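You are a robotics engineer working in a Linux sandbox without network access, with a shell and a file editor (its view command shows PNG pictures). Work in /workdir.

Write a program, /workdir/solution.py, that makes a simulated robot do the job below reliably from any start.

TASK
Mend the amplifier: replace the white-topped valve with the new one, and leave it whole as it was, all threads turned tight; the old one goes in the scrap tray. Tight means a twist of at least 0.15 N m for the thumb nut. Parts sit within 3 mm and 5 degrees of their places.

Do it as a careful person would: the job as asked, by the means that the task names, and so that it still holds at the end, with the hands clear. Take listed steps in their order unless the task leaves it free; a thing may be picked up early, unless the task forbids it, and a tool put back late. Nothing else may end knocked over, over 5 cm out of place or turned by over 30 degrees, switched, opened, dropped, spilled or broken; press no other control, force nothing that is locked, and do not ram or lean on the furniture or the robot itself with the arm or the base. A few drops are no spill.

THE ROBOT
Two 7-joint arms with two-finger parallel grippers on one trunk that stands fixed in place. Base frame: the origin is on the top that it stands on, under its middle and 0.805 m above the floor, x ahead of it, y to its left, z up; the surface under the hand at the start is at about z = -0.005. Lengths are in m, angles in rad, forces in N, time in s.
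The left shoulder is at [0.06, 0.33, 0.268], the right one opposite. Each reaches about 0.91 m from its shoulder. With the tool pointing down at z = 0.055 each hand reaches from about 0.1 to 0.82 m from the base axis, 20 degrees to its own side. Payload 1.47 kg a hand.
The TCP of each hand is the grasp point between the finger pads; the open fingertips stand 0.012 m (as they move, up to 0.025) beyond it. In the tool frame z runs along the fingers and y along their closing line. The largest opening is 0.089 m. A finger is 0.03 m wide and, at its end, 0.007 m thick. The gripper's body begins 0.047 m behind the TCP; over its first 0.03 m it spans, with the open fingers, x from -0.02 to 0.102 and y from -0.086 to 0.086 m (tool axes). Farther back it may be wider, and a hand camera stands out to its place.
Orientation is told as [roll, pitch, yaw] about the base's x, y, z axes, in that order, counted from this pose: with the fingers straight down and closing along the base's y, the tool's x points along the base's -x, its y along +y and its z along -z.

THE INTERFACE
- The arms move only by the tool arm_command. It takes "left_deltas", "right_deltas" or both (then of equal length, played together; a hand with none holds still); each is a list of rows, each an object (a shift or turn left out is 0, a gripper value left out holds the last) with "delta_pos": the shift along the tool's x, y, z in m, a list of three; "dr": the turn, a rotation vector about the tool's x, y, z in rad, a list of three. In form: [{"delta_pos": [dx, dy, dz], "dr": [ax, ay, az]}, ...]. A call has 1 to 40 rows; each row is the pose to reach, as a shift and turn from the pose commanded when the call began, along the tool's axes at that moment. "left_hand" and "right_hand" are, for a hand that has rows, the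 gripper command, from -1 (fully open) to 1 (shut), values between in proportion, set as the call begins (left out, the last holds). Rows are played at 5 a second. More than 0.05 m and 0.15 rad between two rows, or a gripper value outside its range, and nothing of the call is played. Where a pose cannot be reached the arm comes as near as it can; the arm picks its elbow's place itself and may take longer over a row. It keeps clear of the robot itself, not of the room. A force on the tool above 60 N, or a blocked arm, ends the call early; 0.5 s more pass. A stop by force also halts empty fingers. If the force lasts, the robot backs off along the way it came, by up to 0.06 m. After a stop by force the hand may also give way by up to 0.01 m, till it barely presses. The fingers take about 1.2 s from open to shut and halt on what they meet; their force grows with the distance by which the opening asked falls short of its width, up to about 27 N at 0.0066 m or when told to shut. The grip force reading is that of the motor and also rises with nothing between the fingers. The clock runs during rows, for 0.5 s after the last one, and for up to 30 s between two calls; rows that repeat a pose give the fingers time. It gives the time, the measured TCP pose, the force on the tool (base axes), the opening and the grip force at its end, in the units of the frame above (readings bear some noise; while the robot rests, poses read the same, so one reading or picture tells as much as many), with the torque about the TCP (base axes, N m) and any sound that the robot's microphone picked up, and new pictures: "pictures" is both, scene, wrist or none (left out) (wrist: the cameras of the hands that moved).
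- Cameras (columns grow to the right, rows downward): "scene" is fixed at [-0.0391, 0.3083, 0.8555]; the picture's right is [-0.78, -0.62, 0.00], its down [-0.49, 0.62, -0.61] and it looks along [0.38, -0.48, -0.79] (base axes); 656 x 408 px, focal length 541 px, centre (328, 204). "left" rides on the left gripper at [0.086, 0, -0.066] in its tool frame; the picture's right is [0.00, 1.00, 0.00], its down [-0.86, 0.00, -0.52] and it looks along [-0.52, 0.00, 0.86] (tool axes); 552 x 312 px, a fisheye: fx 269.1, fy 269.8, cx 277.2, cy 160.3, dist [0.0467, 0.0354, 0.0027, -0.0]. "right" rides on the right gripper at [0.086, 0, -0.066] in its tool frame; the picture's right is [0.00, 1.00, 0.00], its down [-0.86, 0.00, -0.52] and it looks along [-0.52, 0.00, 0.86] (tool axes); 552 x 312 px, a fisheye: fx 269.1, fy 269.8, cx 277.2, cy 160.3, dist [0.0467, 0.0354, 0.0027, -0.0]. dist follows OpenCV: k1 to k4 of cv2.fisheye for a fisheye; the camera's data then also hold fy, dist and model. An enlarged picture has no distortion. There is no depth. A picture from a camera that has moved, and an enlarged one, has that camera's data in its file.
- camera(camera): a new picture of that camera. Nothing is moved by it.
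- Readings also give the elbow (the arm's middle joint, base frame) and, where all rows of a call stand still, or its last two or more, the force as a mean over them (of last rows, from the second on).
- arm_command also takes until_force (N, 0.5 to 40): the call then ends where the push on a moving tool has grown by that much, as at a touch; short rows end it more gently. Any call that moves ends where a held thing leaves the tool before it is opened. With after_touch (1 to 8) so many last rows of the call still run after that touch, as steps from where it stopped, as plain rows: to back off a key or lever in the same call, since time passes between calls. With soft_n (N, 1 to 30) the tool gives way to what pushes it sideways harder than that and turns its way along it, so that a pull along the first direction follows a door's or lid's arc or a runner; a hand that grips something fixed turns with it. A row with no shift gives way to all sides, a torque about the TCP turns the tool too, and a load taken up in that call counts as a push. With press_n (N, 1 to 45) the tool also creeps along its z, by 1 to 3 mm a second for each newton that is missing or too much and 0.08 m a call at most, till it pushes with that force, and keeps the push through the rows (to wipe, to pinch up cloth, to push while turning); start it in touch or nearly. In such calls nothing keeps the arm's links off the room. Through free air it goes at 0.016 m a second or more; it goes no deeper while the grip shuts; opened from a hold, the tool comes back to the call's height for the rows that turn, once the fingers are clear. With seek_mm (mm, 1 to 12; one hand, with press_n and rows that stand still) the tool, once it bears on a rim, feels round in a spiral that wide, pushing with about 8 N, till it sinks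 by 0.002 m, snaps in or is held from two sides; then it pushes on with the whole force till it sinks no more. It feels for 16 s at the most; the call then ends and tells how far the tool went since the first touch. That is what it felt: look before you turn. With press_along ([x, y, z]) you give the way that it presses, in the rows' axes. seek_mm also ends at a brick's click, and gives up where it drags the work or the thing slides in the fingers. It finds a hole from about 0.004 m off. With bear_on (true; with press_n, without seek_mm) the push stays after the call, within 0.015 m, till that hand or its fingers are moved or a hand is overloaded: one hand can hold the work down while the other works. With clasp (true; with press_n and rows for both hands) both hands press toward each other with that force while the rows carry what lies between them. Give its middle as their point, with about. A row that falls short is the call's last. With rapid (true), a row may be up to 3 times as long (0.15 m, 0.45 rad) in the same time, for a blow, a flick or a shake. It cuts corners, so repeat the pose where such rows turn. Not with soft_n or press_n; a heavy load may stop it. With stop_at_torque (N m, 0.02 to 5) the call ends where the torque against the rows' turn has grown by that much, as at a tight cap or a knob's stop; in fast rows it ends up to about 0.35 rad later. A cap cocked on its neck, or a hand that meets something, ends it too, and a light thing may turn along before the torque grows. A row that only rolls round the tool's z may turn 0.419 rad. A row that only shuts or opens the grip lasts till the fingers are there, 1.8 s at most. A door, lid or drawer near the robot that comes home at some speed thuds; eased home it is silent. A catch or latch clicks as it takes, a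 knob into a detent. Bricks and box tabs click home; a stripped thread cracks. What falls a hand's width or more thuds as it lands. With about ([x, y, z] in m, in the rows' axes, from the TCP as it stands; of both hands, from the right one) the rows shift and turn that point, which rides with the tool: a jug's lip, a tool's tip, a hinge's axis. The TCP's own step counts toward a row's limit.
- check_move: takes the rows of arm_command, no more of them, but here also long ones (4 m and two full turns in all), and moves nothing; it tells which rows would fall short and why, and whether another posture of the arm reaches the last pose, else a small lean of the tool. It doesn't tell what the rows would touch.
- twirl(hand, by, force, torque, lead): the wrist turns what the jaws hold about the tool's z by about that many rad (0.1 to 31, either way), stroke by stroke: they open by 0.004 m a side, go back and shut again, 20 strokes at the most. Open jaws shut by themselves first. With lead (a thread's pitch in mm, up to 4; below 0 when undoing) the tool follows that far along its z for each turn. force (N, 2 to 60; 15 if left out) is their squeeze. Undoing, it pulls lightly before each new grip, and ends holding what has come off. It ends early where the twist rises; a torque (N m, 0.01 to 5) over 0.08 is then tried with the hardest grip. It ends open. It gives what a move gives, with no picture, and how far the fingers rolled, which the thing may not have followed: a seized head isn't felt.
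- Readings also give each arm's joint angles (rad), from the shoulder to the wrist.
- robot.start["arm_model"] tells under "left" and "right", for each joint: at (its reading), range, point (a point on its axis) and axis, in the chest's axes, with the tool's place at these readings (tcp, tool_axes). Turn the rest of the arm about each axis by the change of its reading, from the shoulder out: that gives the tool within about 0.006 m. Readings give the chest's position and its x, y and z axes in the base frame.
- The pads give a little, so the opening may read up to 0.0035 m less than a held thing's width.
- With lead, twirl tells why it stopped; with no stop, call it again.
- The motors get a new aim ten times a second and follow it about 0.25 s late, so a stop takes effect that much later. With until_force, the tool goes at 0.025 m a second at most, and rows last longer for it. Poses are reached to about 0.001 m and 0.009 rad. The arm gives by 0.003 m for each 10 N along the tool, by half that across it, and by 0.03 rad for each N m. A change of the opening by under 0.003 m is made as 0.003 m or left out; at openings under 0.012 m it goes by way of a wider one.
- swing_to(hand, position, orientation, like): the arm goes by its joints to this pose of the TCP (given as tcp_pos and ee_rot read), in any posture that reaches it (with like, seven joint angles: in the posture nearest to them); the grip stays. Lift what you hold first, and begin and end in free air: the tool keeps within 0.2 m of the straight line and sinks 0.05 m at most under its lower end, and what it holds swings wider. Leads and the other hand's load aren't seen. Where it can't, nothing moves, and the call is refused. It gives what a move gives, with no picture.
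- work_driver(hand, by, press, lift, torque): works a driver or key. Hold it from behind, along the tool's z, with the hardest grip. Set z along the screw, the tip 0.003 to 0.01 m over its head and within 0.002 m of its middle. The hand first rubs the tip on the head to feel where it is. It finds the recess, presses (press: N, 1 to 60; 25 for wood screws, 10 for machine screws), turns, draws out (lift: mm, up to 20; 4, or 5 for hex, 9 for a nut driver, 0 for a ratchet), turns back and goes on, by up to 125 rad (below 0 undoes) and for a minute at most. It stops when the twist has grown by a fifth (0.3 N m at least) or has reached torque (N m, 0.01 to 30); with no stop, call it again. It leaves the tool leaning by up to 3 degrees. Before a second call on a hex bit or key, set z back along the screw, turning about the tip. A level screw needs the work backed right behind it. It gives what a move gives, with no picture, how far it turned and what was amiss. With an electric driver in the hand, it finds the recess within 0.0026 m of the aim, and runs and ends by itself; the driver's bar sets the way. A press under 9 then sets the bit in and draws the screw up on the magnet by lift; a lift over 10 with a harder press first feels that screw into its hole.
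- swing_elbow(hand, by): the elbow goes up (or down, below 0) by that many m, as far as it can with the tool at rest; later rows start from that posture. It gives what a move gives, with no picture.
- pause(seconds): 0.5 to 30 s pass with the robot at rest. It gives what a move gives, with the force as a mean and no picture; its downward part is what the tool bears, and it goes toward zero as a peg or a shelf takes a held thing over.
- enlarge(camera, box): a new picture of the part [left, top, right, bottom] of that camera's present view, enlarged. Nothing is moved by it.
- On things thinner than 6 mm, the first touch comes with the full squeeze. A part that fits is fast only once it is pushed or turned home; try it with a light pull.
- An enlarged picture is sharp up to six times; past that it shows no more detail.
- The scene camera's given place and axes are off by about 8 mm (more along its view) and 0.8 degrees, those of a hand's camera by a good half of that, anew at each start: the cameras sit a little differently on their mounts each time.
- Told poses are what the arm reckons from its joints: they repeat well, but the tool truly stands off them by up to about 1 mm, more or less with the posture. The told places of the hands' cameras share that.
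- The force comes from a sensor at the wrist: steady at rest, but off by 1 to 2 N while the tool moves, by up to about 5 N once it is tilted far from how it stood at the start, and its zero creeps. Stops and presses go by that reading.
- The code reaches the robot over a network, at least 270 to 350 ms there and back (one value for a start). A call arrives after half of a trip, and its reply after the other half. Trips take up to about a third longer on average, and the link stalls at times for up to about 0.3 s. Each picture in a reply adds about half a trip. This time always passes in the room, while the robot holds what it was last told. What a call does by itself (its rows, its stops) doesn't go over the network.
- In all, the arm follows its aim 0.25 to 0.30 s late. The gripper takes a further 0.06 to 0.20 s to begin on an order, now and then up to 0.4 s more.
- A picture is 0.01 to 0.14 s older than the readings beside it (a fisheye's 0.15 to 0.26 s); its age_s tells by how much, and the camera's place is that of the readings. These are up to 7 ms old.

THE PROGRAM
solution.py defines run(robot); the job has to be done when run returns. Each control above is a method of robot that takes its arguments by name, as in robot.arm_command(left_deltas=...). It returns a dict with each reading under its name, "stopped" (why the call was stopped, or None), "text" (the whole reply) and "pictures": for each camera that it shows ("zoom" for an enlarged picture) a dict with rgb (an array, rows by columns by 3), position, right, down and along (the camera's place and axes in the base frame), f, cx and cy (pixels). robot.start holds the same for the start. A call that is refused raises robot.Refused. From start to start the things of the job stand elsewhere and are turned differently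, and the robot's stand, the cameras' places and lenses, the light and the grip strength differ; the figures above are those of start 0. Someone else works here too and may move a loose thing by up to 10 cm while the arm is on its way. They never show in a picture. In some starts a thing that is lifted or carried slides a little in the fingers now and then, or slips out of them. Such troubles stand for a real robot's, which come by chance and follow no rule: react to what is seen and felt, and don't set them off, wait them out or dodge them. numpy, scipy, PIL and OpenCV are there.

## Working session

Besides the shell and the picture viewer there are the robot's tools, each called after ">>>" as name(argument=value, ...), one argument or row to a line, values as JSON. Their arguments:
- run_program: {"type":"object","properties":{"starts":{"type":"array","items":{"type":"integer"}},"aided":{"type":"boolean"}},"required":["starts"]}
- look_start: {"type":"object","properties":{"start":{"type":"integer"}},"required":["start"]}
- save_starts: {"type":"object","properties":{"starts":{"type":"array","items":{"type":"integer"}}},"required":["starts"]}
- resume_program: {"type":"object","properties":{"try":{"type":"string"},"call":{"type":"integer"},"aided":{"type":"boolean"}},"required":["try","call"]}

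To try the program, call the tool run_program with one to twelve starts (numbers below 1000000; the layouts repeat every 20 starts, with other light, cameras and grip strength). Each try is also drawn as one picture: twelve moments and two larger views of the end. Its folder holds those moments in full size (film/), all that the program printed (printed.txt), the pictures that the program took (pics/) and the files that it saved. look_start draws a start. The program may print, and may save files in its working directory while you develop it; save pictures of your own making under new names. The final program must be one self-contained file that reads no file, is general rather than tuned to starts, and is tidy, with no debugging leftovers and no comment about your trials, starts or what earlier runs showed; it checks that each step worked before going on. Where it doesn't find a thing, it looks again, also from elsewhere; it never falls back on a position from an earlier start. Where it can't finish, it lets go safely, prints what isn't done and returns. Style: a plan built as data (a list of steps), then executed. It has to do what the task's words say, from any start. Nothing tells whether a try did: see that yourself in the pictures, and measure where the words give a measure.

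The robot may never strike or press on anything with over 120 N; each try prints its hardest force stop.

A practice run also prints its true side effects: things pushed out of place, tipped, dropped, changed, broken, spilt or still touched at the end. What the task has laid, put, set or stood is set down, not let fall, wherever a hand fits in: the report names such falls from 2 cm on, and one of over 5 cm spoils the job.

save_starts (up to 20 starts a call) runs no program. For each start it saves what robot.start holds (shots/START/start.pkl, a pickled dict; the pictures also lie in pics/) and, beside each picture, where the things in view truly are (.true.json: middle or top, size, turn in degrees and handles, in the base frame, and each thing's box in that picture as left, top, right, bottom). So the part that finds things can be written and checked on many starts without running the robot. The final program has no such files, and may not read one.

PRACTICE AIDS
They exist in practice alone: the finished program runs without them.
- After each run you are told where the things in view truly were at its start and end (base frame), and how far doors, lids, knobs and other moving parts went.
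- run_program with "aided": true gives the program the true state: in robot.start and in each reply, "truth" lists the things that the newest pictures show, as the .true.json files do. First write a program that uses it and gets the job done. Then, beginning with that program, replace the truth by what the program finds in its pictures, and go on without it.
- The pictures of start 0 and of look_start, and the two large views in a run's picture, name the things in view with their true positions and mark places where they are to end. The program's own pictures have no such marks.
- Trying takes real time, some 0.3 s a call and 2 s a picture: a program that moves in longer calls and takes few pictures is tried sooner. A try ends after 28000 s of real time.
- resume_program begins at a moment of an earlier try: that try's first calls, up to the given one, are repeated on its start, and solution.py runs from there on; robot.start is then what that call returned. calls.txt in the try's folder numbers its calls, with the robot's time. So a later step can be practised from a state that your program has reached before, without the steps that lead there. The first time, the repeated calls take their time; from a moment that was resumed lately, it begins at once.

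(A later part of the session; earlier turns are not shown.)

```bash
cd /workdir && sed -n 1,380p w/p5_job.py
```

```text
# ----------------------------------------------------------------------------------- the job

LOOKOUT = 0.27                              # over the mat, for the TCP while it searches
ACROSS = turn(z=QUARTER) @ FLIP             # fingers across a part's length, camera over its hole
PLAY = 0.014                                # how much wider than a part the fingers open
HOVER = 0.0015                              # of the fingers over what a valve lies on
GRIPPED = 0.48                              # the share of an outline that shows between the fingers
STROKE = 2.25                               # the wrist turns a nut between -STROKE and STROKE
LEAD = PITCH * STROKE / np.pi               # how far a nut goes in one stroke
TIGHT = 0.24                                # N m, with a margin over the 0.15 asked
LEAN = np.radians(62)                       # of the hand that takes a lying valve to plug it in


def valve_grasp(valve, along=0.016, lean=LEAN, side=1):
    """The tool on a valve, leaning to its top; side 1 has the camera towards the pins."""
    rise = FINGERTIP * np.cos(lean) + 0.015 * abs(np.sin(lean)) - VALVE_RADIUS + HOVER
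    return valve @ shift(0, along, rise) @ turn(x=-lean) @ turn(z=side * QUARTER) @ FLIP


def top_grasp(part, pose, lean=0.0):
    """The tool on a flat-topped part, leaning about its fingertips."""
    tips = shift(z=part.grip - FINGERTIP + 0.013 * abs(lean))
    return pose @ tips @ turn(x=lean) @ shift(z=FINGERTIP) @ ACROSS


def alike(part, pose):
    """The poses in which a flat-topped part looks the same."""
    count = 20 if part.shape is NUT else 2
    return [pose @ turn(z=2 * np.pi * number / count) for number in range(count)]


def spiral(step, rounds):
    """Sideways shifts to try one after another, from the middle outwards."""
    return [shift(), shift()] + [
        shift(ring * step * np.sin(angle), ring * step * np.cos(angle))
        for ring in range(1, rounds + 1) for angle in np.arange(4 * ring) * QUARTER / ring]


def apart(one, other):
    return norm(origin(one)[:2] - origin(other)[:2])


class Job:
    """What is known of the work, and the steps that it takes."""

    def __init__(self, robot):
        self.arm, self.helper = Arm(robot, 'left'), Arm(robot, 'right')
        self.eye = Eye(robot, self.arm)
        self.parts = list_parts()
        self.amp = shift(z=MAT_Z)
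        self.socket_y = None
        self.bar_red = None                 # the share of green up to which a red is the bar's
        self.load = None                    # the part that the left hand carries
        self.held = None                    # its pose in the tool's frame
        self.foiled = []                    # tool poses at which the hand has met something

    # ---- getting about

    def free_z(self, *tools):
        """The TCP's height at which fingers and load clear the amplifier in all these attitudes."""
        points = [(0, 0, FINGERTIP), *(apply(self.held, self.load.footprint[:, :3]) if self.load else [])]
        return self.amp[2, 3] + CLEAR - min((points @ tool[2, :3]).min() for tool in tools)

    def travel(self, pose, width=None):
        """Goes to a pose by way of the height at which nothing is in the way."""
        near = apart(pose, self.arm.aim) < 0.01 and pose[2, 3] > self.amp[2, 3] + CLEAR
        self.arm.travel(pose, 0 if near and not self.load else self.free_z(self.arm.aim, pose), width)

    def pass_via(self):
        self.travel(self.amp @ self.load.via @ inv(self.held))

    def overlook(self, spot, aside=shift()):
        """Takes the hand over a spot, as far as it may go, and gives a wide view of that."""
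        reach, bearing = self.arm.polar(aside @ spot @ FLIP)[:2]
        over = self.arm.from_polar(np.clip(reach - 0.03, NEAREST, FARTHEST),
                                   bearing + 0.04 / reach, self.amp[2, 3] + LOOKOUT, -0.9)
        self.travel(shift(min(0, MAT_BACK - (inv(self.amp) @ over)[0, 3])) @ over,
                    None if self.load else WIDEST)
        return self.eye.look(spot, 0.15, 0.15)

    def park_helper(self):
        self.helper.back_off(0.03)
        self.helper.travel(shift(0.25, -0.56, 0.4) @ turn(z=-1.2) @ FLIP, 0.3)

    def withdraw(self):
        """Takes the left hand clear; a load that has found no place is set down where it is."""
        if self.load:
            self.arm.lower(LOOKOUT, 3, step=0.005)
            self.arm.grip(self.load.width + PLAY)
            self.load = None
        self.travel(shift(0.3, 0.25, 0.36) @ ACROSS, WIDEST)

    def places(self, parts):
        """Those parts whose place is known, each with its pose."""
        return [(part, self.amp @ part.seat if part.lying is None else part.lying)
                for part in parts if part.lying is not None or part.seat is not None]

    def obstacles(self, but):
        """All that stands on the mat but one part, as (frame, block) pairs."""
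        others = self.places(part for part in self.parts.values() if part is not but)
        return ([(self.amp, block) for block in FIXTURES]
                + [(pose, block) for part, pose in others for block in part.blocks])

    def choose(self, options):
        """The best of (merit, tool pose, details) options that the arm can come down to."""
        def drawback(option):
            merit, tool = option[:2]
            unlike = [apart(tool, miss) + 0.02 * abs(tool[:3, 0] @ miss[:3, 1]) for miss in self.foiled]
            return 0.02 * np.exp(-np.array(unlike) / 0.01).sum() - merit

        options = sorted((each for each in options if abs(self.arm.polar(each[1])[3]) < 2.4), key=drawback)
        for merit, tool, *details in options[:20] + options[20::len(options) // 60 + 1]:
            if self.arm.can_reach(shift(z=0.2) @ tool, tool):
                note('chose', merit, self.arm.polar(tool))  #D
                return (tool, *details)
        raise Setback('the place is out of reach')

    # ---- the amplifier

    def find_amplifier(self):
        for x, y, yaw in ((0.3, 0.08, 0), (0.26, -0.05, 0), (0.36, 0.2, 0.5), (0.3, 0.15, QUARTER)):
            self.travel(shift(x, y, 0.38) @ turn(z=yaw) @ FLIP, WIDEST)
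            under = shift(x, y, self.amp[2, 3] + CAGE_TOP)
            score, top = self.eye.look(under, 0.12, 0.2).match(CLOSED_TOP, under, 0.15, np.pi)
            note('amplifier', score, origin(top), heading(top))  #D
            if score > CLOSED_TOP.hint:
                self.amp = top @ shift(z=-CAGE_TOP)
                return
        raise Setback('the amplifier is not to be seen')

    def sight_nut(self, guess, reach, depth):
        pose = self.eye.see(NUT, guess, reach, depth=depth)
        require(pose is not None, 'a nut is not on its stud')
        return pose

    def feel_height(self, pose, doubt):
        """Touches a level surface with shut fingers and gives its height."""
        above = pose @ shift(z=FINGERTIP + doubt) @ ACROSS
        self.arm.travel(above, above[2, 3] + 0.02, width=0)
        require(self.arm.lower(2 * doubt, 3), 'nothing was felt where the amplifier was seen')
        self.arm.lift(0.002)
        require(self.arm.lower(0.005, 2, step=0.0005), 'a touch could not be repeated')
        height = self.arm.tool[2, 3] - FINGERTIP
        self.arm.lift(0.04)
        return height

    def calibrate(self):
        """Finds the amplifier, looks at its nuts from all sides and touches it."""
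        self.find_amplifier()
        tops = [self.amp @ shift(0, y, NUT_TOP) for y in (STUD_Y, -STUD_Y)]
        sightings = []

        def sight(*nuts):
            for nut in nuts:
                pose, view = self.sight_nut(tops[nut], 0.025, 0.025), self.eye.view
                sightings.append((nut, view, view.trace(NUT.edges, pose, 3)))
                tops[nut] = tops[nut] @ shift(*view.onto(tops[nut], origin(pose)) / 2)

        self.travel(self.amp @ shift(z=LOOKOUT) @ ACROSS, WIDEST)
        sight(0, 1)
        for wrist in np.linspace(-STROKE, STROKE, 4):
            self.arm.move(self.arm.with_wrist(shift(z=0.05) @ tops[0] @ FLIP, wrist))
            sight(0)
        self.arm.move(self.amp @ shift(z=NUT_TOP + 0.05) @ ACROSS)
        sight(0, 1)
        self.place_amplifier(*self.eye.calibrate(sightings, tops, tops[0][2, 3]), self.amp[2, 3])
        cage_z = self.feel_height(self.amp @ shift(z=CAGE_TOP), 0.02)
        nut_z = self.feel_height(level(self.amp @ shift(y=STUD_Y), cage_z + 0.016), 0.008)
        self.place_amplifier(*self.eye.calibrate(sightings, tops, nut_z), cage_z - CAGE_TOP)

    def place_amplifier(self, left, right, mat_z):
        span = (left - right)[:2]
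        note('amp', (left + right) / 2, np.arctan2(-span[0], span[1]), mat_z, 'span', norm(span))  #D
        require(abs(norm(span) - 2 * STUD_Y) < 0.003, 'the studs are seen at the wrong distance')
        self.amp = shift(*right[:2], mat_z) @ turn(z=np.arctan2(-span[0], span[1])) @ shift(y=STUD_Y)

    def survey(self):
        """Measures the amplifier's place anew from its studs, or from the nuts on them."""
        for height, reach in ((0.055, 0.008), (0.07, 0.03), (0.125, 0.08)):
            self.travel(self.amp @ shift(z=STUD_TOP + height) @ ACROSS, WIDEST)
            tops = [self.sight_stud(self.parts[name], reach) for name in ('left nut', 'right nut')]
            if all(top is not None for top in tops):
                return self.place_amplifier(*map(origin, tops), self.amp[2, 3])
        raise Setback('the studs are not to be seen')

    def sight_stud(self, nut, reach):
        """The top of a nut's stud, or of the nut if that is on it."""
        if nut.lying is None:
            return self.eye.see(NUT, self.amp @ nut.seat, reach, depth=0.006)
        return self.eye.see(STUD, self.amp @ level(nut.seat, STUD_TOP), reach)

    # ---- loose things

    def looks_like(self, part, pose):
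        """Whether what has been seen with a part's outline has its colours, too."""
        view = self.eye.view
        if part.shape is VALVE:
            band = view.colour(pose @ shift(0, np.mean(BAND), VALVE_RADIUS), 0.003)
            dome = view.colour(pose @ shift(0, DOME + 0.007, 0.008), 0.006)
            note('colours', band, dome)  #D
            return is_red(band, 0.65) and (dome.mean() > 0.7 * band[0]) == (part.name == 'old valve')
        return part.shape is not TRAY or is_red(view.colour(pose, 0.04), 0.6)

    def spot_in(self, view, part, spot):
        """The pose of a loose thing that a wide view shows round a spot, or None."""
        shape = part.shape
        others = [other for other in self.parts.values()
                  if other is not part and other.shape is shape and not other.lost]
        for floor in LEVELS:
            taken = [self.amp @ shift(*STAND)] + [pose for _, pose in self.places(others)]
            for _ in range(2):
                score, guess = view.match(shape, level(spot, self.amp[2, 3] + floor + part.height),
                                          0.15, np.pi, taken=taken)
                note('search', part.name, floor, score, origin(guess))  #D
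                if score < shape.hint:
                    break
                closer = self.eye.look(guess, *[max(shape.half) + 0.02] * 2)
                pose = self.eye.see(shape, closer.match(shape, guess, 0.035, np.pi, taken=taken)[1],
                                    0.008, 0.06, 0.02)
                if pose is not None and self.looks_like(part, pose):
                    return pose
                taken.append(guess)
        return None

    def trace_bar(self, view, spot):
        """The middle line of the bar that a wide view shows round a spot, however it lies, or None."""
        for guess in view.red_streaks(level(spot, self.amp[2, 3] + CHASSIS_TOP), self.bar_red):
            views = [self.overlook(guess, aside) for aside in spiral(0.07, 1)[1:]]
            agreement, pose = fit_red(views, guess, self.bar_red)
            note('trace', agreement, origin(inv(self.amp) @ pose), heading(inv(self.amp) @ pose), pose[2, 1])  #D
            if agreement > 0.76:
                return pose
        return None

    def search(self, part):
        """Looks for a loose thing from above: round where it last was, then all over the mat."""
        spots = [self.amp @ shift(x, y) for x, y in (
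            (-0.04, -0.2), (-0.1, -0.04), (-0.02, -0.34), (0.08, -0.12), (0.02, 0.22), (0.04, 0.42))]
        if part.lying is not None:
            spots = [offset @ part.lying for offset in spiral(0.08, 1)[1:]] + spots
        for spot in spots:
            view = self.overlook(level(spot, self.amp[2, 3] + part.height))
            pose = self.trace_bar(view, spot) if part.shape is BAR else self.spot_in(view, part, spot)
            part.lost = pose is None
            if not part.lost:
                part.lying, part.rough = pose, part.shape is BAR
                return

    def find(self, part):
        self.search(part)
        require(not part.lost, f'the {part.name} is not to be seen')

    def take_stock(self):
        """Looks where the parts that have been taken off lie by now."""
        for part in self.parts.values():
            if part.seat is not None and part.lying is not None:
                if apart(part.lying, self.arm.aim) > 0.12:
                    self.overlook(part.lying)
                if not self.confirm(part):
                    self.search(part)

    def confirm(self, part):
        """A close look at whether a thing still lies where it was."""
        pose = self.eye.see(part.shape, part.lying, 0.012, 0.15, 0.003)
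        part.lost = pose is None
        if not part.lost:
            part.lying = pose
        return not part.lost

    def holds(self, part):
        return (part.height if part.rough else part.width) - 0.004 < self.arm.width < part.width + 0.002

    def seize(self, part, pose, grasp, opening=None, sink=0.0):
        """Comes down on a part and shuts the fingers. With sink, they feel for what it lies on."""
        self.arm.grip(opening or part.width + PLAY)
        part.lost = True
        require(not self.arm.feel(shift(z=0.004) @ grasp, 5, 0.004), 'the fingers met something')
        if self.arm.feel(shift(z=-sink) @ grasp, 3, 0.001):
            self.arm.lift(HOVER)
        elif not part.rough:
            self.arm.settle(grasp)
        self.arm.grip(0)
        require(self.holds(part), f'the fingers did not get hold of the {part.name}')
        self.held = inv(grasp) @ pose

    def carry(self, part):
        """Notes that a part has come free and is in the hand."""
        require(self.holds(part), f'the fingers slipped off the {part.name}')
        self.load, part.lying, part.lost = part, self.arm.tool @ self.held, False

    def take(self, part, grasp, opening):
        """Picks a thing up from where it lies, after a last look from close by."""
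        hold = inv(part.lying) @ grasp
        self.travel(shift(z=0.045) @ grasp, opening + (0 if part.rough else 0.02))
        require(part.rough or self.confirm(part), f'the {part.name} is not where it was')
        grasp = part.lying @ hold
        self.arm.move(shift(z=0.035) @ grasp)
        self.seize(part, part.lying, grasp, opening, 0.008 if part.rough or part.shape is VALVE else 0)
        self.carry(part)
        require(not self.arm.lower(-0.025, 12, step=0.005), f'the {part.name} is caught')

    def pick_up(self, part):
        """Picks a thing up the way that leaves the hand most room."""
        if part.lost or part.lying is None:
            self.find(part)
        if part.shape is VALVE:
            ways = [(0.05 * abs(along) + 0.004 * abs(lean), part.lying,
                     valve_grasp(part.lying, along, lean, side))
                    for along in spread(0.03, 0.005) for side in (-1, 1) for lean in spread(0.5, 0.25)]
        else:
            ways = [(0.03 * abs(lean) + 0.03 * abs(along) + 0.03 * abs(roll), pose,
                     top_grasp(part, pose @ shift(y=along) @ turn(y=roll), lean))
                    for pose in alike(part, part.lying) for lean in spread(0.4, 0.2)
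                    for along in spread(0.085 * part.rough, 0.01) for roll in spread(0.3 * part.rough, 0.15)]
        blocks = self.obstacles(part)
        hands = {opening: hand_balls(opening) for opening in (part.width + PLAY, part.width + PLAY / 2)}
        grasp, part.lying, opening = self.choose(
            (min(clearance(grasp, hand, blocks), 0.005) + 0.2 * opening - cost
             - 0.0002 * abs(self.arm.polar(grasp)[3]), grasp, pose, opening)
            for cost, pose, grasp in ways for opening, hand in hands.items())
        self.take(part, grasp, opening)

    def pick_up_straight(self, part):
        """Picks a thing up by its middle with the hand upright, by way of its waiting place if need be."""
        self.pick_up(part)
        for _ in range(3):
            if not part.rough and self.held[2, 2] < -0.99:
                return self.pass_via()
            self.park()
            self.pick_up(part)
        raise Setback(f'the {part.name} cannot be held straight')

    def set_down(self, pose, doubt=0.008):
        """Lowers the load from just over a pose until it bears, and lets go."""
        part, arm = self.load, self.arm
        goal_z = (pose @ inv(self.held))[2, 3]
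        require(arm.lower(arm.aim[2, 3] - goal_z + 0.015, 3), f'the {part.name} met nothing to lie on')
        require(self.holds(part), f'the {part.name} slipped out')
        require(arm.tool[2, 3] < goal_z + doubt, f'something is in the way of the {part.name}')
        arm.grip(part.width + PLAY)
        self.load, part.lying, part.rough = None, pose, False
        arm.lift(0.04)

    def free_places(self, part):
        """Where the load could wait, each place with its merit."""
        blocks, hand = self.obstacles(part), hand_balls(part.width + PLAY)
        for x, y in product(spread(0.1, 0.01), spread(0.09, 0.015)):
            spot = shift(x, y) @ part.parking
            on_mat = min(MAT_BACK - spot[0, 3] - part.shape.half[1] / 3, MAT_LEFT - spot[1, 3]) > 0.014
            on_bench = spot[1, 3] > MAT_LEFT + 0.035 and part.shape in (CAGE, BAR)
            pose = self.amp @ level(spot, part.height + BENCH * on_bench)
            if (on_mat or on_bench) and self.arm.polar(pose @ FLIP)[0] > NEAREST:
                bodies = [(pose, part.footprint), (pose @ inv(self.held), hand),
                          (valve_grasp(pose) if part.shape is VALVE else top_grasp(part, pose), hand)]
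                room = min(0.006, *(clearance(*body, blocks) for body in bodies))
                yield room - 0.05 * np.hypot(x, y), pose

    def park(self):
        """Lays the load down to wait."""
        part, arm = self.load, self.arm
        tool, pose = self.choose((merit, pose @ inv(self.held), pose)
                                 for merit, pose in self.free_places(part))
        self.travel(shift(z=0.03) @ tool)
        doubt = 0.03 if part.rough or not self.see_held() else 0.008
        arm.move(shift(z=0.025) @ pose @ inv(self.held), step=0.005)
        on_edge = arm.width < 0.7 * part.width
        self.set_down(pose, doubt)
        if on_edge:
            tips = shift(z=0.012) @ top_grasp(part, pose)
            arm.move(shift(z=0.025) @ tips, tips, tips @ shift(y=0.026), step=0.004)
            arm.lift(0.03)

    def see_held(self):
        """Measures how the load sits in the fingers; tells whether it could be made out."""
        part = self.load
        pose = self.eye.see(part.shape, self.arm.tool @ self.held, 0.012, 0.005, 0.008, 0.15, GRIPPED)
        if pose is None:
            return False
        if part.shape in (CAGE, BAR):
            views = [self.eye.view] + [self.eye.look(pose @ shift(y=y), 0.012, 0.012)
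```

```bash
cd /workdir && sed -n 381,720p w/p5_job.py
```

```text
                                       for y in (-STUD_Y, STUD_Y)]
            pose = fit([(view, part.shape.edges) for view in views], pose,
                       [0.005, 0.005, 0.003, 0.05, 0.005, 0.02])
        note('held', part.name, (origin(inv(self.eye.view.tool @ self.held) @ pose) * 1000).round(2), (rotvec(inv(self.eye.view.tool @ self.held) @ pose) * 1000).round())  #D
        self.held = inv(self.eye.view.tool) @ pose
        return True

    def check_hold(self):
        require(self.see_held(), f'the {self.load.name} has moved in the fingers')

    def offer(self, entry, holes, depth):
        """Lowers the load's holes onto their studs from its entry pose, feeling round if it catches."""
        for number, offset in enumerate(spiral(0.001, 2)):
            if number % 5 == 1:
                self.check_hold()
            goal = offset @ entry @ inv(self.held)
            self.arm.settle(shift(z=0.003) @ goal, apply(self.held, holes))
            self.arm.lower(0.004 + depth, 3, step=0.001)
            note('offer', origin(offset) * 1000, 'sunk', (goal[2, 3] - self.arm.tool[2, 3]) * 1000)  #D
            if goal[2, 3] - self.arm.tool[2, 3] > 0.6 * depth:
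                return
            self.arm.move(shift(z=0.003) @ goal)
        raise Setback(f'the {self.load.name} does not go on')

    def recover(self):
        """Frees the hands after a setback: a load is put down, or noted as lost."""
        arm = self.arm
        if arm.stopped:
            self.foiled.append(arm.tool)
        arm.rest()
        free_z = self.free_z(arm.tool)
        if not (self.load and self.holds(self.load) and arm.back_off(free_z - arm.tool[2, 3])):
            if self.load:
                self.load.lying, self.load.lost, self.load = arm.tool @ self.held, True, None
            arm.grip(min(arm.width + 0.01, WIDEST))
            require(arm.back_off(free_z - arm.tool[2, 3]), 'the hand is caught')
        if self.helper.tool[2, 3] < 0.35:
            self.park_helper()
        if self.load:
            self.park()

    # ---- cage and bar

    def take_off(self, name):
        part = self.parts[name]
        if part.lying is None:
            self.take_stock()
            self.survey()
            pose = self.eye.see(part.shape, self.amp @ part.seat, 0.006, 0.03, 0.002)
            require(pose is not None, f'the {name} is not on its studs')
            if part.shape is BAR:
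                red, green, _ = self.eye.view.colour(pose @ shift(y=0.02), 0.008)
                self.bar_red = green / red + 0.08
            self.seize(part, pose, top_grasp(part, pose))
            self.carry(part)
            rise = STUD_TOP - part.seat[2, 3] + part.height + 0.01
            require(not self.arm.lower(-rise, 12, step=0.005), f'the {name} is stuck')
            self.pass_via()
        elif part.lost:
            self.pick_up(part)
        if self.load:
            self.park()

    def put_on(self, name):
        part, arm = self.parts[name], self.arm
        self.survey()
        seat = self.amp @ part.seat
        if part.lost and self.is_home(part):
            return
        self.pick_up_straight(part)
        clear = self.amp @ shift(z=CLEAR + part.height)
        self.travel(clear @ inv(self.held))
        self.check_hold()
        arm.move(clear @ inv(self.held))
        entry = self.amp @ shift(z=STUD_TOP + (part.height if part.shape is BAR else 0.002))
        require(not arm.feel(shift(z=0.004) @ entry @ inv(self.held), 4, 0.005), f'the {name} caught')
        self.offer(entry, [(0, y, 0) for y in (-STUD_Y, STUD_Y)], 0.006)
        self.set_down(seat)
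        self.survey()
        require(self.is_home(part), f'the {name} is not home')

    def is_home(self, part):
        seat = self.amp @ part.seat
        pose = self.eye.see(part.shape, seat, 0.006, 0.03, 0.003)
        part.lost = pose is None or norm(origin(pose) - origin(seat)) > 0.002
        if not part.lost:
            part.lying = None
        return not part.lost

    # ---- thumb nuts

    def sight_nut_on_stud(self, nut, wrist):
        seat = self.amp @ nut.seat
        self.travel(self.arm.with_wrist(shift(z=0.053) @ seat @ FLIP, wrist), 0.05)
        return self.sight_nut(shift(z=0.004) @ seat, 0.006, 0.006)

    def grip_nut(self, nut, wrist):
        """Takes hold of a nut that is on its stud; tells how high it stands over its seat."""
        self.survey()
        top = self.sight_nut_on_stud(nut, wrist)
        top = self.arm.with_wrist(top @ FLIP, wrist) @ inv(ACROSS)
        self.seize(nut, top, top_grasp(nut, top))
        nut.lost = False
        return top[2, 3] - self.amp[2, 3] - NUT_TOP

    def nut_is_free(self):
        """Pulls lightly at the nut in the fingers."""
        arm, home = self.arm, self.arm.aim
        height = arm.tool[2, 3]
        arm.play([shift(z=0.0025) @ home] * 2)
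        note('pull', (arm.tool[2, 3] - height) * 1000, arm.force)  #D
        if arm.tool[2, 3] - height > 0.0015 and not arm.lower(-0.018, 5, step=0.003):
            return True
        arm.move(home)
        return False

    def undo_nut(self, name):
        nut, arm = self.parts[name], self.arm
        if nut.lying is None:
            self.grip_nut(nut, -STROKE)
            for _ in range(12):
                arm.roll(2 * STROKE, LEAD, 0)
                if self.nut_is_free():
                    self.carry(nut)
                    self.pass_via()
                    break
                arm.roll(-2 * STROKE, 0, nut.width + 0.01)
            require(self.load, f'the {name} does not come off')
        elif nut.lost:
            self.pick_up(nut)
        if self.load:
            self.park()

    def start_nut(self, name):
        """Sets a nut on the tip of its stud."""
        nut, arm = self.parts[name], self.arm
        self.survey()
        self.pick_up_straight(nut)
        entry = self.amp @ level(nut.seat, STUD_TOP + nut.height)
        self.travel(shift(z=0.03) @ entry @ inv(self.held))
        stud = self.sight_stud(nut, 0.008)
        require(stud is not None, 'a stud is not to be seen')
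        self.check_hold()
        self.offer(stud @ shift(z=nut.height), [(0, 0, -nut.height)], 0.005)
        self.set_down(shift(z=-0.005) @ entry)
        nut.lost = self.eye.see(NUT, nut.lying, 0.004, depth=0.003) is None
        require(not nut.lost, f'the {name} did not stay on its stud')
        nut.lying = None

    def tighten_nut(self, name):
        nut, arm = self.parts[name], self.arm
        left = self.grip_nut(nut, STROKE)
        while True:
            arm.play([arm.aim] * 4 + [shift(z=-0.001) @ arm.aim], 0)
            if arm.roll(-2 * STROKE, -LEAD, step=0.41 if left > 0.002 else 0.15, stop_at_torque=0.1):
                break
            left -= LEAD
            require(left > -0.002, f'the {name} does not take the thread')
            arm.roll(2 * STROKE, 0.001, nut.width + 0.01)
        if arm.polar(arm.aim)[3] < -0.9:
            arm.roll(np.pi, 0, nut.width + 0.01)
            arm.grip(0)
        twists = [0, 0]
        while min(twists[-2:]) < TIGHT and len(twists) < 28:
            arm.roll(-0.06, 0)
            twists.append(arm.torque[2])
        note('twists', np.array(twists))  #D
        require(sorted(twists)[-2] >= 0.8 * TIGHT, f'the {name} does not come tight')
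        arm.grip(nut.width + PLAY)
        top = self.sight_nut_on_stud(nut, arm.polar(arm.aim)[3])
        require(top[2, 3] - self.amp[2, 3] < NUT_TOP + 0.002, f'the {name} is tight short of its seat')

    # ---- valves

    def socket(self):
        """The frame of a valve that is home in the socket, its z towards the front."""
        place = self.amp @ shift(0, self.socket_y, SOCKET_TOP - FOOT)
        return place @ turn(z=0.25 - QUARTER) @ turn(x=QUARTER)

    def find_old_valve(self):
        self.survey()
        view = self.eye.look(self.amp @ shift(z=0.1), 0.02, 0.06)
        whiteness = [view.colour(self.amp @ shift(0, y, 0.1), 0.006).min() for y in SOCKETS_Y]
        note('white', np.array(whiteness))  #D
        require(max(whiteness) > 1.5 * np.median(whiteness), 'no valve has a white top')
        self.socket_y = SOCKETS_Y[int(np.argmax(whiteness))]

    def hold_amplifier(self):
        """Presses on the chassis in front of the right stud, the right hand leaning out of the way."""
        tip = self.amp @ shift(-0.026, -0.108, CHASSIS_TOP)
        touch = tip @ turn(x=0.35) @ turn(z=QUARTER) @ FLIP @ shift(-0.013, 0, -FINGERTIP)
        self.helper.travel(touch @ shift(z=-0.12), self.amp[2, 3] + LOOKOUT, width=0)
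        self.helper.aim = self.helper.tool
        require(not self.helper.feel(shift(z=0.006) @ touch, 6, 0.005), 'the right hand met something')
        require(self.helper.lower(0.012, 3, step=0.0005), 'the chassis was not felt')
        require(not all(self.helper.press(force, bear_on=True) for force in (18, 14, 10)),
                'the right hand does not bear on the chassis')

    def pull(self, valve):
        self.survey()
        grasp = valve_grasp(self.socket())
        self.travel(shift(z=0.055) @ grasp, valve.width + 0.01)
        self.hold_amplifier()
        self.seize(valve, self.socket(), grasp, valve.width + 0.01)
        require(not self.arm.lower(-0.025, 40, step=0.0015), 'the old valve is stuck')
        self.carry(valve)
        self.arm.lift(0.11)
        self.park_helper()

    def lay_in_tray(self, tray):
        """Lays the valve that is held in the tray, pins first, with the hand towards the robot."""
        posts = [(shift(), (-0.03, 0, 0, 0, 1, 0.07)),
                 (shift(*self.helper.shoulder[:2]), (0, 0, 0, 0, 1, 0.11))]
        hand = hand_balls(self.load.width + PLAY)
        for _ in range(3):
            if tray.lost:
                self.find(tray)
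            options, blocks = [], self.obstacles(self.load) + posts
            for droop in np.radians([2, 12, 22, 32, 42]):
                for bearing in np.radians(np.arange(120, 281, 10)):
                    rise = TRAY_FLOOR - TRAY_RIM + VALVE_RADIUS + 0.036 * np.sin(droop)
                    valve = (shift(*origin(tray.lying)) @ turn(z=bearing - QUARTER) @ shift(z=rise)
                             @ turn(x=droop))
                    tool = valve @ inv(self.held)
                    strain = max(0, np.arccos(-tool[2, 2]) - 0.9)
                    if clearance(tool, hand, blocks) > 0.002:
                        options.append((-droop - 2 * strain - 0.1 * abs(bearing - 3.4), tool, valve))
            tool, valve = self.choose(options)
            self.travel(shift(z=0.06) @ tool)
            if self.confirm(tray):
                return self.set_down(valve, 0.025)
        raise Setback('the scrap tray does not stay where it is seen')

    def is_scrapped(self, valve, tray):
        self.find(valve)
        return apart(valve.lying, tray.lying) < 0.045

    def scrap_old_valve(self):
        valve, tray = self.parts['old valve'], self.parts['scrap tray']
        self.find(tray)
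        if valve.lying is None:
            self.pull(valve)
        elif self.is_scrapped(valve, tray):
            return
        else:
            self.pick_up(valve)
        self.lay_in_tray(tray)
        require(self.is_scrapped(valve, tray), 'the old valve is not in the tray')

    def lay_new_valve_ready(self):
        """Moves the new valve to the free end of the mat, where the hand has room to lean."""
        self.take_stock()
        self.pick_up(self.parts['new valve'])
        self.park()

    def plug_new_valve(self):
        valve, arm = self.parts['new valve'], self.arm
        if valve.lost:
            self.lay_new_valve_ready()
        self.survey()
        socket = self.socket()
        over = shift(z=PIN_LENGTH + 0.004) @ socket
        self.take(valve, valve_grasp(valve.lying), valve.width + PLAY)
        self.travel(shift(z=0.012) @ over @ inv(self.held))
        self.check_hold()
        arm.settle(over @ inv(self.held), apply(self.held, [(0, FOOT - PIN_LENGTH, 0)]))
        require(arm.lower(0.008, 3, step=0.0005), 'the socket was not felt')
        touch_z = arm.tool[2, 3]
        arm.press(12, seek_mm=4)
        note('seek', (touch_z - arm.tool[2, 3]) * 1000)  #D
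        require(touch_z - arm.tool[2, 3] > 0.001, 'the pins do not find the socket')
        for force in (22, 32, 44):
            arm.press(force)
            pose = self.eye.see(VALVE, socket, 0.009, 0.03, proof=GRIPPED)
            if pose is not None and pose[2, 3] < socket[2, 3] + 0.0015:
                arm.lift(force * GIVE)
                arm.grip(valve.width + 0.01)
                self.load = valve.lying = None
                return arm.back_off(0.06)
        raise Setback('the new valve does not go home')


PLAN = [
    ('move the right hand aside', Job.park_helper),
    ('find the amplifier and calibrate the camera', Job.calibrate),
    ('undo the left nut', Job.undo_nut, 'left nut'),
    ('undo the right nut', Job.undo_nut, 'right nut'),
    ('take the cage off', Job.take_off, 'cage'),
    ('take the bar off', Job.take_off, 'bar'),
    ('find the white-topped valve', Job.find_old_valve),
    ('put the old valve in the scrap tray', Job.scrap_old_valve),
    ('lay the new valve ready', Job.lay_new_valve_ready),
    ('plug the new valve in', Job.plug_new_valve),
    ('put the bar on', Job.put_on, 'bar'),
    ('put the cage on', Job.put_on, 'cage'),
    ('set the right nut on', Job.start_nut, 'right nut'),
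    ('tighten the right nut', Job.tighten_nut, 'right nut'),
    ('set the left nut on', Job.start_nut, 'left nut'),
    ('tighten the left nut', Job.tighten_nut, 'left nut'),
    ('see that the old valve is still in the tray', Job.scrap_old_valve),
    ('take the hands clear', Job.withdraw),
]
ATTEMPTS = 5


def attempt(robot, aim, *actions):
    """Runs actions in turn; tells whether all of them went as meant."""
    try:
        for action in actions:
            action()
    except (Setback, robot.Refused) as trouble:
        print(f'Setback while trying to {aim}: {trouble}')
        note('SETBACK', aim, trouble)  #D
        return False
    return True


def run(robot):
    job = Job(robot)
    for number, (aim, step, *things) in enumerate(PLAN):
        if not checkpoint(job, number, aim): continue  #D
        action = partial(step, job, *things)
        tries = [[action]] + [[job.recover, action]] * (ATTEMPTS - 1)
        if not any(attempt(robot, aim, *actions) for actions in tries):
            attempt(robot, 'free the hands', job.recover)
            attempt(robot, 'take the hands clear', job.withdraw)
            print('Not done:', '; '.join(entry[0] for entry in PLAN[number:]))
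            return
    print('The amplifier is mended and the old valve is in the scrap tray.')
```

```bash
cd /workdir && cat w/dev.py w/build.py w/off.py w/ed.py; ls runs | tail -30
```

```text
# ======== development harness
import pickle, time, traceback, base64
np.set_printoptions(precision=4, suppress=True, linewidth=200)
_N = [0]; _LOG = []; _OUT = open(OUTDIR + 'notes.txt', 'w'); _CLOCK = [0]
def note(*a):
    print(f'[{_N[0]} {_CLOCK[0]}]', *[round(float(x), 4) if isinstance(x, (float, np.floating)) else x for x in a], file=_OUT, flush=True)
def track(arm, goal, manner):
    known = ('clock', 'left_', 'right_', 'chest', 'left joints allow', 'right joints allow', 'stops so far')
    extra = [l[:230] for l in arm.text.split('\n') if not l.startswith(known)]
    note('   .', arm.side[0], origin(arm.tool), 'e', ((origin(arm.tool) - origin(goal)) * 1000).round(1), (rotvec(arm.tool @ inv(goal)) * 1000).round(), 'w', arm.width, 'F', arm.force, 'T', arm.torque,
         'q', np.round(_LOG[-1][2].get(arm.side + '_joint angles'), 1), {k: v for k, v in manner.items() if 'hand' not in k} or '', extra or '')
_OV = [0]
def overlay(sights, pose):
    for view, outline in sights:
        im = np.clip(255 * (view.rgb / 255) ** 0.7, 0, 255).astype(np.uint8)[..., ::-1].copy()
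        for u in view.project(apply(pose, outline[:, :3])):
            if np.abs(u).max() < 2000: cv2.circle(im, tuple(np.round(u).astype(int).tolist()), 1, (0, 255, 0), -1)
        _OV[0] += 1
        cv2.putText(im, f'{_N[0]}', (5, 25), 0, 0.8, (0, 255, 255), 2)
        cv2.imwrite(OUTDIR + f'ov_{_N[0]:04d}_{_OV[0]:03d}.jpg', im)
def _state(job):
    d = {k: v for k, v in vars(job).items() if k not in ('robot', 'arm', 'helper', 'eye', 'parts', 'load')}
    return dict(job=d, parts={n: p.lying for n, p in job.parts.items()}, eye=(job.eye.error, job.eye.sag), aims=(job.arm.aim, job.helper.aim), call=_N[0], start=_START[0])
_STATES = {}; _START = [None]; _GO = [RESUME is None]
def checkpoint(job, number, aim):
    if not _GO[0]:
        if aim != RESUME[0]: return False
        _GO[0] = True; s = pickle.loads(base64.b64decode(RESUME[1]))
        vars(job).update(s['job']); job.eye.error, job.eye.sag = s['eye']; job.arm.aim, job.helper.aim = s['aims']
        for n, p in s['parts'].items(): job.parts[n].lying = p
    _STATES[aim] = pickle.loads(pickle.dumps(_state(job))); pickle.dump(_STATES, open(OUTDIR + 'states.pkl', 'wb'))
    note('=====', aim)
    if aim == STOP: raise SystemExit
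    return True
class _Rec:
    def __init__(s, robot):
        s._r = robot; s._t = time.time() + BUDGET; s.start = dict(robot.start); s.Refused = robot.Refused
        if RESUME:
            old = pickle.loads(base64.b64decode(RESUME[1])); _N[0] = old['call']; _START[0] = old['start']
            s.start['arm_model'] = old['start']['arm_model']; s.start.setdefault('chest position', old['start']['chest position'])
            s.start['pictures'] = {'left': dict(old['start']['lens'], rgb=np.zeros((312, 552, 3)))}
            if 'left_tcp_pos' not in s.start: s.start.update({k: v for k, v in s.pause(seconds=0.5).items() if k != 'pictures'})
        else:
            _START[0] = {'arm_model': s.start['arm_model'], 'chest position': s.start['chest position'], 'lens': {k: v for k, v in s.start['pictures']['left'].items() if k != 'rgb'}}
        _LOG.append(('start', {}, s._slim(s.start)))
    def _slim(s, r):
        r = dict(r); r['pictures'] = {c: {k: v for k, v in p.items() if k != 'rgb'} for c, p in (r.get('pictures') or {}).items()}; r['n'] = _N[0]; return r
    def __getattr__(s, name):
        def call(**kw):
            if _N[0] > 2500 or time.time() > s._t: raise SystemError('budget')
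            r = getattr(s._r, name)(**kw); _N[0] += 1; _CLOCK[0] = r.get('clock', _CLOCK[0])
            _LOG.append((name, {k: v for k, v in kw.items() if 'deltas' not in k}, s._slim(r)))
            return r
        return call
_run = run
def run(robot):
    t = time.time()
    try: _run(_Rec(robot))
    except SystemExit: pass
    except Exception: print(traceback.format_exc()[-900:]); note(traceback.format_exc())
    pickle.dump(_LOG, open(OUTDIR + 'log.pkl', 'wb')); print('calls', _N[0], 'clock', _CLOCK[0], 'wall', round(time.time() - t), 'cpu', round(time.process_time()))

# ---- test drops: DROP = {part name: [which carried travel]}, LEAVE: do not recover
_travel = Job.travel; _DROPPED = {}
class _Left(Exception): pass
def _report(job, name):
    r = job.eye.robot.camera(camera='left')
    key = {'cage': 'valve cage', 'bar': 'keeper', 'old valve': 'white', 'new valve': 'new valve'}.get(name, 'nut')
    for t in r.get('truth') or []:
        if key in t['name']: note('DROP', name, 'amp frame', apply(inv(job.amp), t['centre']).round(3), t.get('yaw'), 'tilt', t.get('tilt'), t.get('foot_top_z'))
def _dropping(job, pose, width=None):
    part = job.load
    if part and apart(pose, job.arm.aim) > 0.05:
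        _DROPPED[part.name] = _DROPPED.get(part.name, 0) + 1
        seed = int(abs(job.eye.lens['f']) * 1000) + SALT
        plan = DROP[seed % len(DROP)] if DROP else {}
        if plan.get(part.name) == _DROPPED[part.name]:
            rng = np.random.default_rng(seed + len(part.name))
            height = job.free_z(job.arm.aim, pose)
            up, over = [shift(z=max(0, height - end[2, 3])) @ end for end in (job.arm.aim, pose)]
            path = job.arm.route([up, over], 0.01, 0.05); share = rng.uniform(*SHARE); share = share if apart(pose, job.amp) > 0.12 else 1 - share
            job.arm.play(path[:1 + int(share * len(path))]); job.arm.grip(WIDEST); job.eye.robot.pause(seconds=2)
            note('DROP', part.name, 'share', share, 'at', origin(inv(job.amp) @ job.arm.tool).round(3))
            here = job.arm.aim; job.arm.lift(0.07); _report(job, part.name)
            if LEAVE: raise _Left
            job.arm.move(shift(z=0.03) @ here); job.arm.grip(0)
            raise Setback('test drop')
    _travel(job, pose, width)
Job.travel = _dropping
_attempt = attempt
def attempt(robot, aim, *actions):
    try: return _attempt(robot, aim, *actions)
    except _Left:
        job = actions[-1].args[0]; job.load.lying = job.amp @ job.load.parking; job.load = None; job.take_stock = lambda: None
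        return True
import sys,glob,pickle,base64,re,os
os.chdir('/workdir/w')
def source(): return ''.join(open(f).read() for f in sorted(glob.glob('p[0-9]_*.py')))
def dev(resume=None,stop=None,outdir='',budget=4500,drop='[]',leave=0,salt=0,share='(0,1)'):
    return source()+f'\nRESUME = {resume!r}\nSTOP = {stop!r}\nOUTDIR = {outdir!r}\nBUDGET = {budget}\nDROP = {drop}\nLEAVE = {leave}\nSALT = {salt}\nSHARE = {share}\n'+open('dev.py').read()
def state(run,at,to=None):
    s=pickle.load(open(f'../runs/{run}/states.pkl','rb'))[at]; print('resume',run,'call',s['call'])
    return (to or at,base64.b64encode(pickle.dumps(s)).decode())
if __name__=='__main__':
    a=dict(x.split('=',1) for x in sys.argv[1:])
    if 'final' in a: src=''.join(l for l in source().splitlines(True) if not l.rstrip().endswith('#D'))
    else: src=dev(state(a['run'],a['at'],a.get('to')) if 'run' in a else None,a.get('stop'),**{k:a[k] for k in ('drop','leave','salt','share') if k in a})
    if 'final' in a: src=re.sub(r'\n{3,}(?=    )','\n\n',src); src=re.sub(r'\n{4,}','\n\n\n',src)
    compile(src,'solution.py','exec'); open('../solution.py','w').write(src); print(len(src.splitlines()),'lines')
"""offline access to a run: M = module, views by call number"""
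import sys,os,pickle,types,numpy as np,cv2
sys.path.insert(0,'/workdir/w')
from data import sheet
import build
from PIL import Image
os.makedirs('/tmp/o',exist_ok=True); os.system('rm -f /tmp/o/*')
M=types.ModuleType('M'); sys.modules['M']=M; exec(compile(build.dev(outdir='/tmp/o/'),'dev','exec'),M.__dict__)
globals().update({k:v for k,v in vars(M).items() if not k.startswith('__')})
class Run:
    def __init__(s,name):
        s.name=name; s.dir=f'/workdir/runs/{name}/'; s.log=pickle.load(open(s.dir+'log.pkl','rb')); s.states=pickle.load(open(s.dir+'states.pkl','rb'))
        s.by={r['n']:(n,k,r) for n,k,r in s.log}; s.n0=s.log[0][2]['n']
        last=list(s.states.values())[-1]; s.eye=Eye.__new__(Eye); s.eye.error,s.eye.sag=last['eye']; s.amp=last['job']['amp']
        s.zooms=[r['n'] for n,k,r in s.log if n=='enlarge']
        s.files=dict(zip(s.zooms,sorted([f for f in os.listdir(s.dir+'pics') if f.endswith('zoom.png')],key=lambda f:int(f.split('_')[0]))[-len(s.zooms):]))
    def view(s,n):
        M._N[0]=n
        return View(s.eye,dict(s.by[n][2]['pictures']['zoom'],rgb=np.array(Image.open(s.dir+'pics/'+s.files[n]).convert('RGB'))))
    def step(s,aim):
        ks=list(s.states); a=s.states[aim]['call']; i=ks.index(aim); b=s.states[ks[i+1]]['call'] if i+1<len(ks) else 1e9
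        return [n for n in s.zooms if a<n<=b]
    def truth(s,n,name): return [t for t in s.by[n][2].get('truth') or [] if name in t['name']]
def bright(im): return np.clip(255*(np.asarray(im,float)/255)**0.65,0,255).astype(np.uint8)
def grid(view,plane,half,cell,every):
    im,cov=view.flatten(plane,(np.array(half)/cell).astype(int),cell); im=bright(im*cov[...,None]); h,w=im.shape[:2]; k=every/cell; o=im.copy()
    for i in range(-int(w/2/k),int(w/2/k)+1): cv2.line(o,(int(w//2+i*k),0),(int(w//2+i*k),h),(0,255,0) if i%5 else (255,255,0),1)
    for i in range(-int(h/2/k),int(h/2/k)+1): cv2.line(o,(0,int(h//2+i*k)),(w,int(h//2+i*k)),(0,255,0) if i%5 else (255,255,0),1)
    return (0.75*im+0.25*o).astype(np.uint8)
def ovs(d='/tmp/o/',sel=None):
    return [cv2.imread(d+f)[...,::-1] for f in sorted(os.listdir(d)) if f.startswith('ov_') and (sel is None or sel(int(f[3:7])))]
def sub(f,a,b):
    s=open(f).read(); assert s.count(a)==1,(f,a,s.count(a)); open(f,'w').write(s.replace(a,b))
def between(f,a,b,new):
    s=open(f).read(); i=s.index(a); j=s.index(b,i); open(f,'w').write(s[:i]+new+s[j:])
P1,P2,P3,P4,P5=['/workdir/w/'+x for x in ('p1_base.py','p2_parts.py','p3_vision.py','p4_arm.py','p5_job.py')]
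017_start132
017_start134
018_start120
018_start121
018_start134
018_start142
018_start145
018_start148
018_start149
018_start150
018_start151
018_start155
019_start120
019_start121
019_start142
019_start145
019_start148
019_start149
019_start150
019_start155
020_start131
020_start139
020_start145
020_start148
020_start150
020_start157
020_start162
020_start163
020_start164
020_start166
```

```bash
cd /workdir && for s in 131 139 145 148 150 157 162 163 164 166; do echo "== $s"; grep -E "SETBACK|DROP|trace" runs/020_start$s/notes.txt | cut -c1-170 | head -16; done
```

```text
== 131
[179 395.6] DROP bar share 0.0254 at [-0.003  0.     0.197]
[181 397.5] DROP bar amp frame [-0.082 -0.032  0.037] 14.0 tilt 87 [-0.005, 0.084]
[183 401.6] SETBACK take the bar off test drop
[198 422.0] trace 0.9431 [-0.0863 -0.0317  0.0406] 1.7362 -0.4195
[282 609.4] trace 0.8912 [0.0463 0.3245 0.003 ] 1.5762 -0.1345
[350 763.4] SETBACK put the bar on the fingers met something
[370 797.6] trace 0.9053 [0.046  0.3245 0.0015] 1.5733 -0.1103
== 139
[187 422.4] DROP bar share 0.0254 at [-0.     0.     0.197]
[189 424.4] DROP bar amp frame [0.045 0.003 0.101] -43.0 tilt 176 [0.091, 0.11]
[191 428.6] SETBACK take the bar off test drop
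[206 450.1] trace 0.8679 [ 0.0515 -0.0019  0.1006] 0.7395 0.1392
== 145
[188 441.5] SETBACK take the bar off what was held slipped out
[204 463.4] trace 0.8579 [ 0.0008 -0.0006  0.1108] 0.0262 0.1359
[216 487.7] DROP bar share 0.0254 at [ 0.002 -0.04   0.158]
[218 489.6] DROP bar amp frame [0.002 0.001 0.134] -95.0 tilt 13 [0.111, 0.155]
[220 493.7] SETBACK take the bar off test drop
[236 515.0] trace 0.9429 [0.0033 0.0019 0.1395] 0.0434 -0.1891
[244 532.3] SETBACK take the bar off the bar is caught
[250 544.7] SETBACK take the bar off something stood in the way
[256 554.0] SETBACK take the bar off something stood in the way
[262 564.9] SETBACK free the hands something stood in the way
== 148
[190 428.6] DROP bar share 0.0254 at [0.001 0.    0.196]
[192 430.5] DROP bar amp frame [ 0.047 -0.014  0.053] -28.0 tilt 90 [0.044, 0.066]
[194 434.7] SETBACK take the bar off test drop
[209 455.6] trace 0.6483 [ 0.1129 -0.0542  0.034 ] 1.3765 0.9925
[221 472.6] trace 0.6171 [ 0.1071 -0.0438  0.0246] -0.1183 -0.9863
[235 492.2] trace 0.6312 [ 0.1104 -0.0546  0.0341] 1.1614 0.9943
[245 507.2] trace 0.9259 [ 0.0016 -0.3223  0.066 ] 2.3157 -0.7601
[276 538.3] SETBACK take the bar off the fingers did not get hold of the bar
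[294 571.5] trace 0.5848 [ 0.1116 -0.0541  0.0331] 1.3214 0.9851
[312 598.4] trace 0.6131 [ 0.1088 -0.0547  0.0352] 1.0187 0.9926
[324 615.1] trace 0.6426 [ 0.1124 -0.0532  0.0375] 1.5449 0.9852
[338 637.1] trace 0.6308 [ 0.1105 -0.0556  0.035 ] 1.0394 0.9878
[348 652.2] trace 0.9259 [ 0.0022 -0.3223  0.0682] 2.3089 -0.7579
[379 683.5] SETBACK take the bar off the fingers did not get hold of the bar
[397 716.7] trace 0.6901 [ 0.1132 -0.0528  0.0344] 1.5202 0.9766
[415 743.6] trace 0.6713 [ 0.1027 -0.051   0.0342] 0.8674 -0.9907
== 150
[194 457.9] DROP bar share 0.0254 at [0.001 0.001 0.196]
[196 459.8] DROP bar amp frame [0.008 0.014 0.054] -35.0 tilt 90 [0.046, 0.068]
[198 464.2] SETBACK take the bar off test drop
[213 484.9] trace 0.6423 [ 0.07   -0.0235  0.0342] 2.0921 0.9924
[225 502.5] trace 0.6234 [ 0.0602 -0.0133  0.0252] 0.2432 -0.9717
[239 522.7] trace 0.5983 [ 0.0617 -0.0158  0.0256] 0.2924 -0.9798
[251 539.3] trace 0.8393 [0.0093 0.0142 0.0573] 0.9191 -0.0745
[413 905.6] SETBACK put the bar on the bar is not home
[432 930.1] trace 0.9457 [-0.0002 -0.0011  0.1213] -0.0005 0.0351
[483 1027.9] SETBACK put the bar on the bar is not home
[502 1052.6] trace 0.9454 [-0.0002 -0.0014  0.1212] -0.0024 0.0364
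[553 1148.5] SETBACK put the bar on the bar is not home
[572 1172.7] trace 0.9486 [0.0005 0.0002 0.1217] 0.0137 0.0114
[616 1258.8] SETBACK put the bar on the bar is not home
[635 1283.3] trace 0.9387 [-0.     -0.0006  0.1213] 0.0037 0.0317
== 157
[186 407.3] DROP bar share 0.0254 at [-0.001 -0.     0.199]
[188 409.2] DROP bar amp frame [-0.166  0.052  0.002] -10.0 tilt 175 [0.0, 0.022]
[190 413.2] SETBACK take the bar off test drop
[205 433.0] trace 0.8745 [-0.1999  0.0583  0.0028] 1.3599 -0.4363
[265 470.1] SETBACK take the bar off the fingers did not get hold of the bar
[281 497.5] trace 0.8949 [-0.1938  0.0575  0.005 ] 1.3735 -0.4007
[341 536.6] SETBACK take the bar off the fingers did not get hold of the bar
[357 564.5] trace 0.9022 [-0.1908  0.066   0.0052] 1.3232 -0.3963
[411 599.9] SETBACK take the bar off the fingers did not get hold of the bar
[427 626.9] trace 0.8955 [-0.1899  0.0659  0.0044] 1.332 -0.3711
[481 662.3] SETBACK take the bar off the fingers did not get hold of the bar
== 162
[198 435.4] DROP bar share 0.0254 at [0.002 0.    0.196]
[200 437.2] DROP bar amp frame [ 0.001 -0.001  0.113] -46.0 tilt 5 [0.103, 0.128]
[202 441.3] SETBACK take the bar off test drop
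[217 461.1] trace 0.9241 [ 0.0031 -0.0038  0.1163] 0.792 0.1143
== 163
[175 376.0] DROP bar share 0.0254 at [ 0.002 -0.001  0.195]
[177 377.9] DROP bar amp frame [0.018 0.01  0.054] -39.0 tilt 90 [0.045, 0.067]
[179 381.8] SETBACK take the bar off test drop
[194 401.1] trace 0.8323 [0.0214 0.0059 0.0629] 0.9469 0.112
[281 589.1] trace 0.9227 [0.0161 0.3236 0.0021] 1.5816 -0.1226
[343 717.3] SETBACK put the bar on the fingers met something
[363 750.7] trace 0.9354 [0.0159 0.3235 0.0034] 1.5788 -0.0994
[370 767.5] SETBACK put the bar on the fingers met something
[390 800.9] trace 0.9297 [0.0164 0.3235 0.0024] 1.5776 -0.1129
== 164
[174 397.1] SETBACK take the bar off what was held slipped out
[190 418.1] trace 0.9213 [-0.1242  0.0008  0.0077] -0.0227 -0.0347
[205 447.8] DROP bar share 0.0254 at [-0.125  0.001  0.071]
[207 449.7] DROP bar amp frame [-0.125  0.001  0.003] -97.0 tilt 180 [0.002, 0.01]
[209 453.9] SETBACK take the bar off test drop
[225 478.1] trace 0.9441 [-0.1241  0.0006  0.0076] -0.0119 -0.0165
[523 1126.7] SETBACK set the left nut on what was held slipped out
== 166
[175 395.2] DROP bar share 0.0254 at [0.001 0.    0.195]
[177 397.1] DROP bar amp frame [0.008 0.015 0.054] -35.0 tilt 90 [0.047, 0.069]
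[179 401.2] SETBACK take the bar off test drop
[194 421.6] trace 0.9383 [0.0091 0.0145 0.0611] 0.9066 -0.0229
[277 608.8] trace 0.9499 [0.0298 0.3237 0.0056] 1.5701 -0.0642
[352 775.8] SETBACK put the bar on what was held slipped out
[371 802.8] trace 0.9485 [0.0303 0.3229 0.005 ] 1.5987 -0.0742
```

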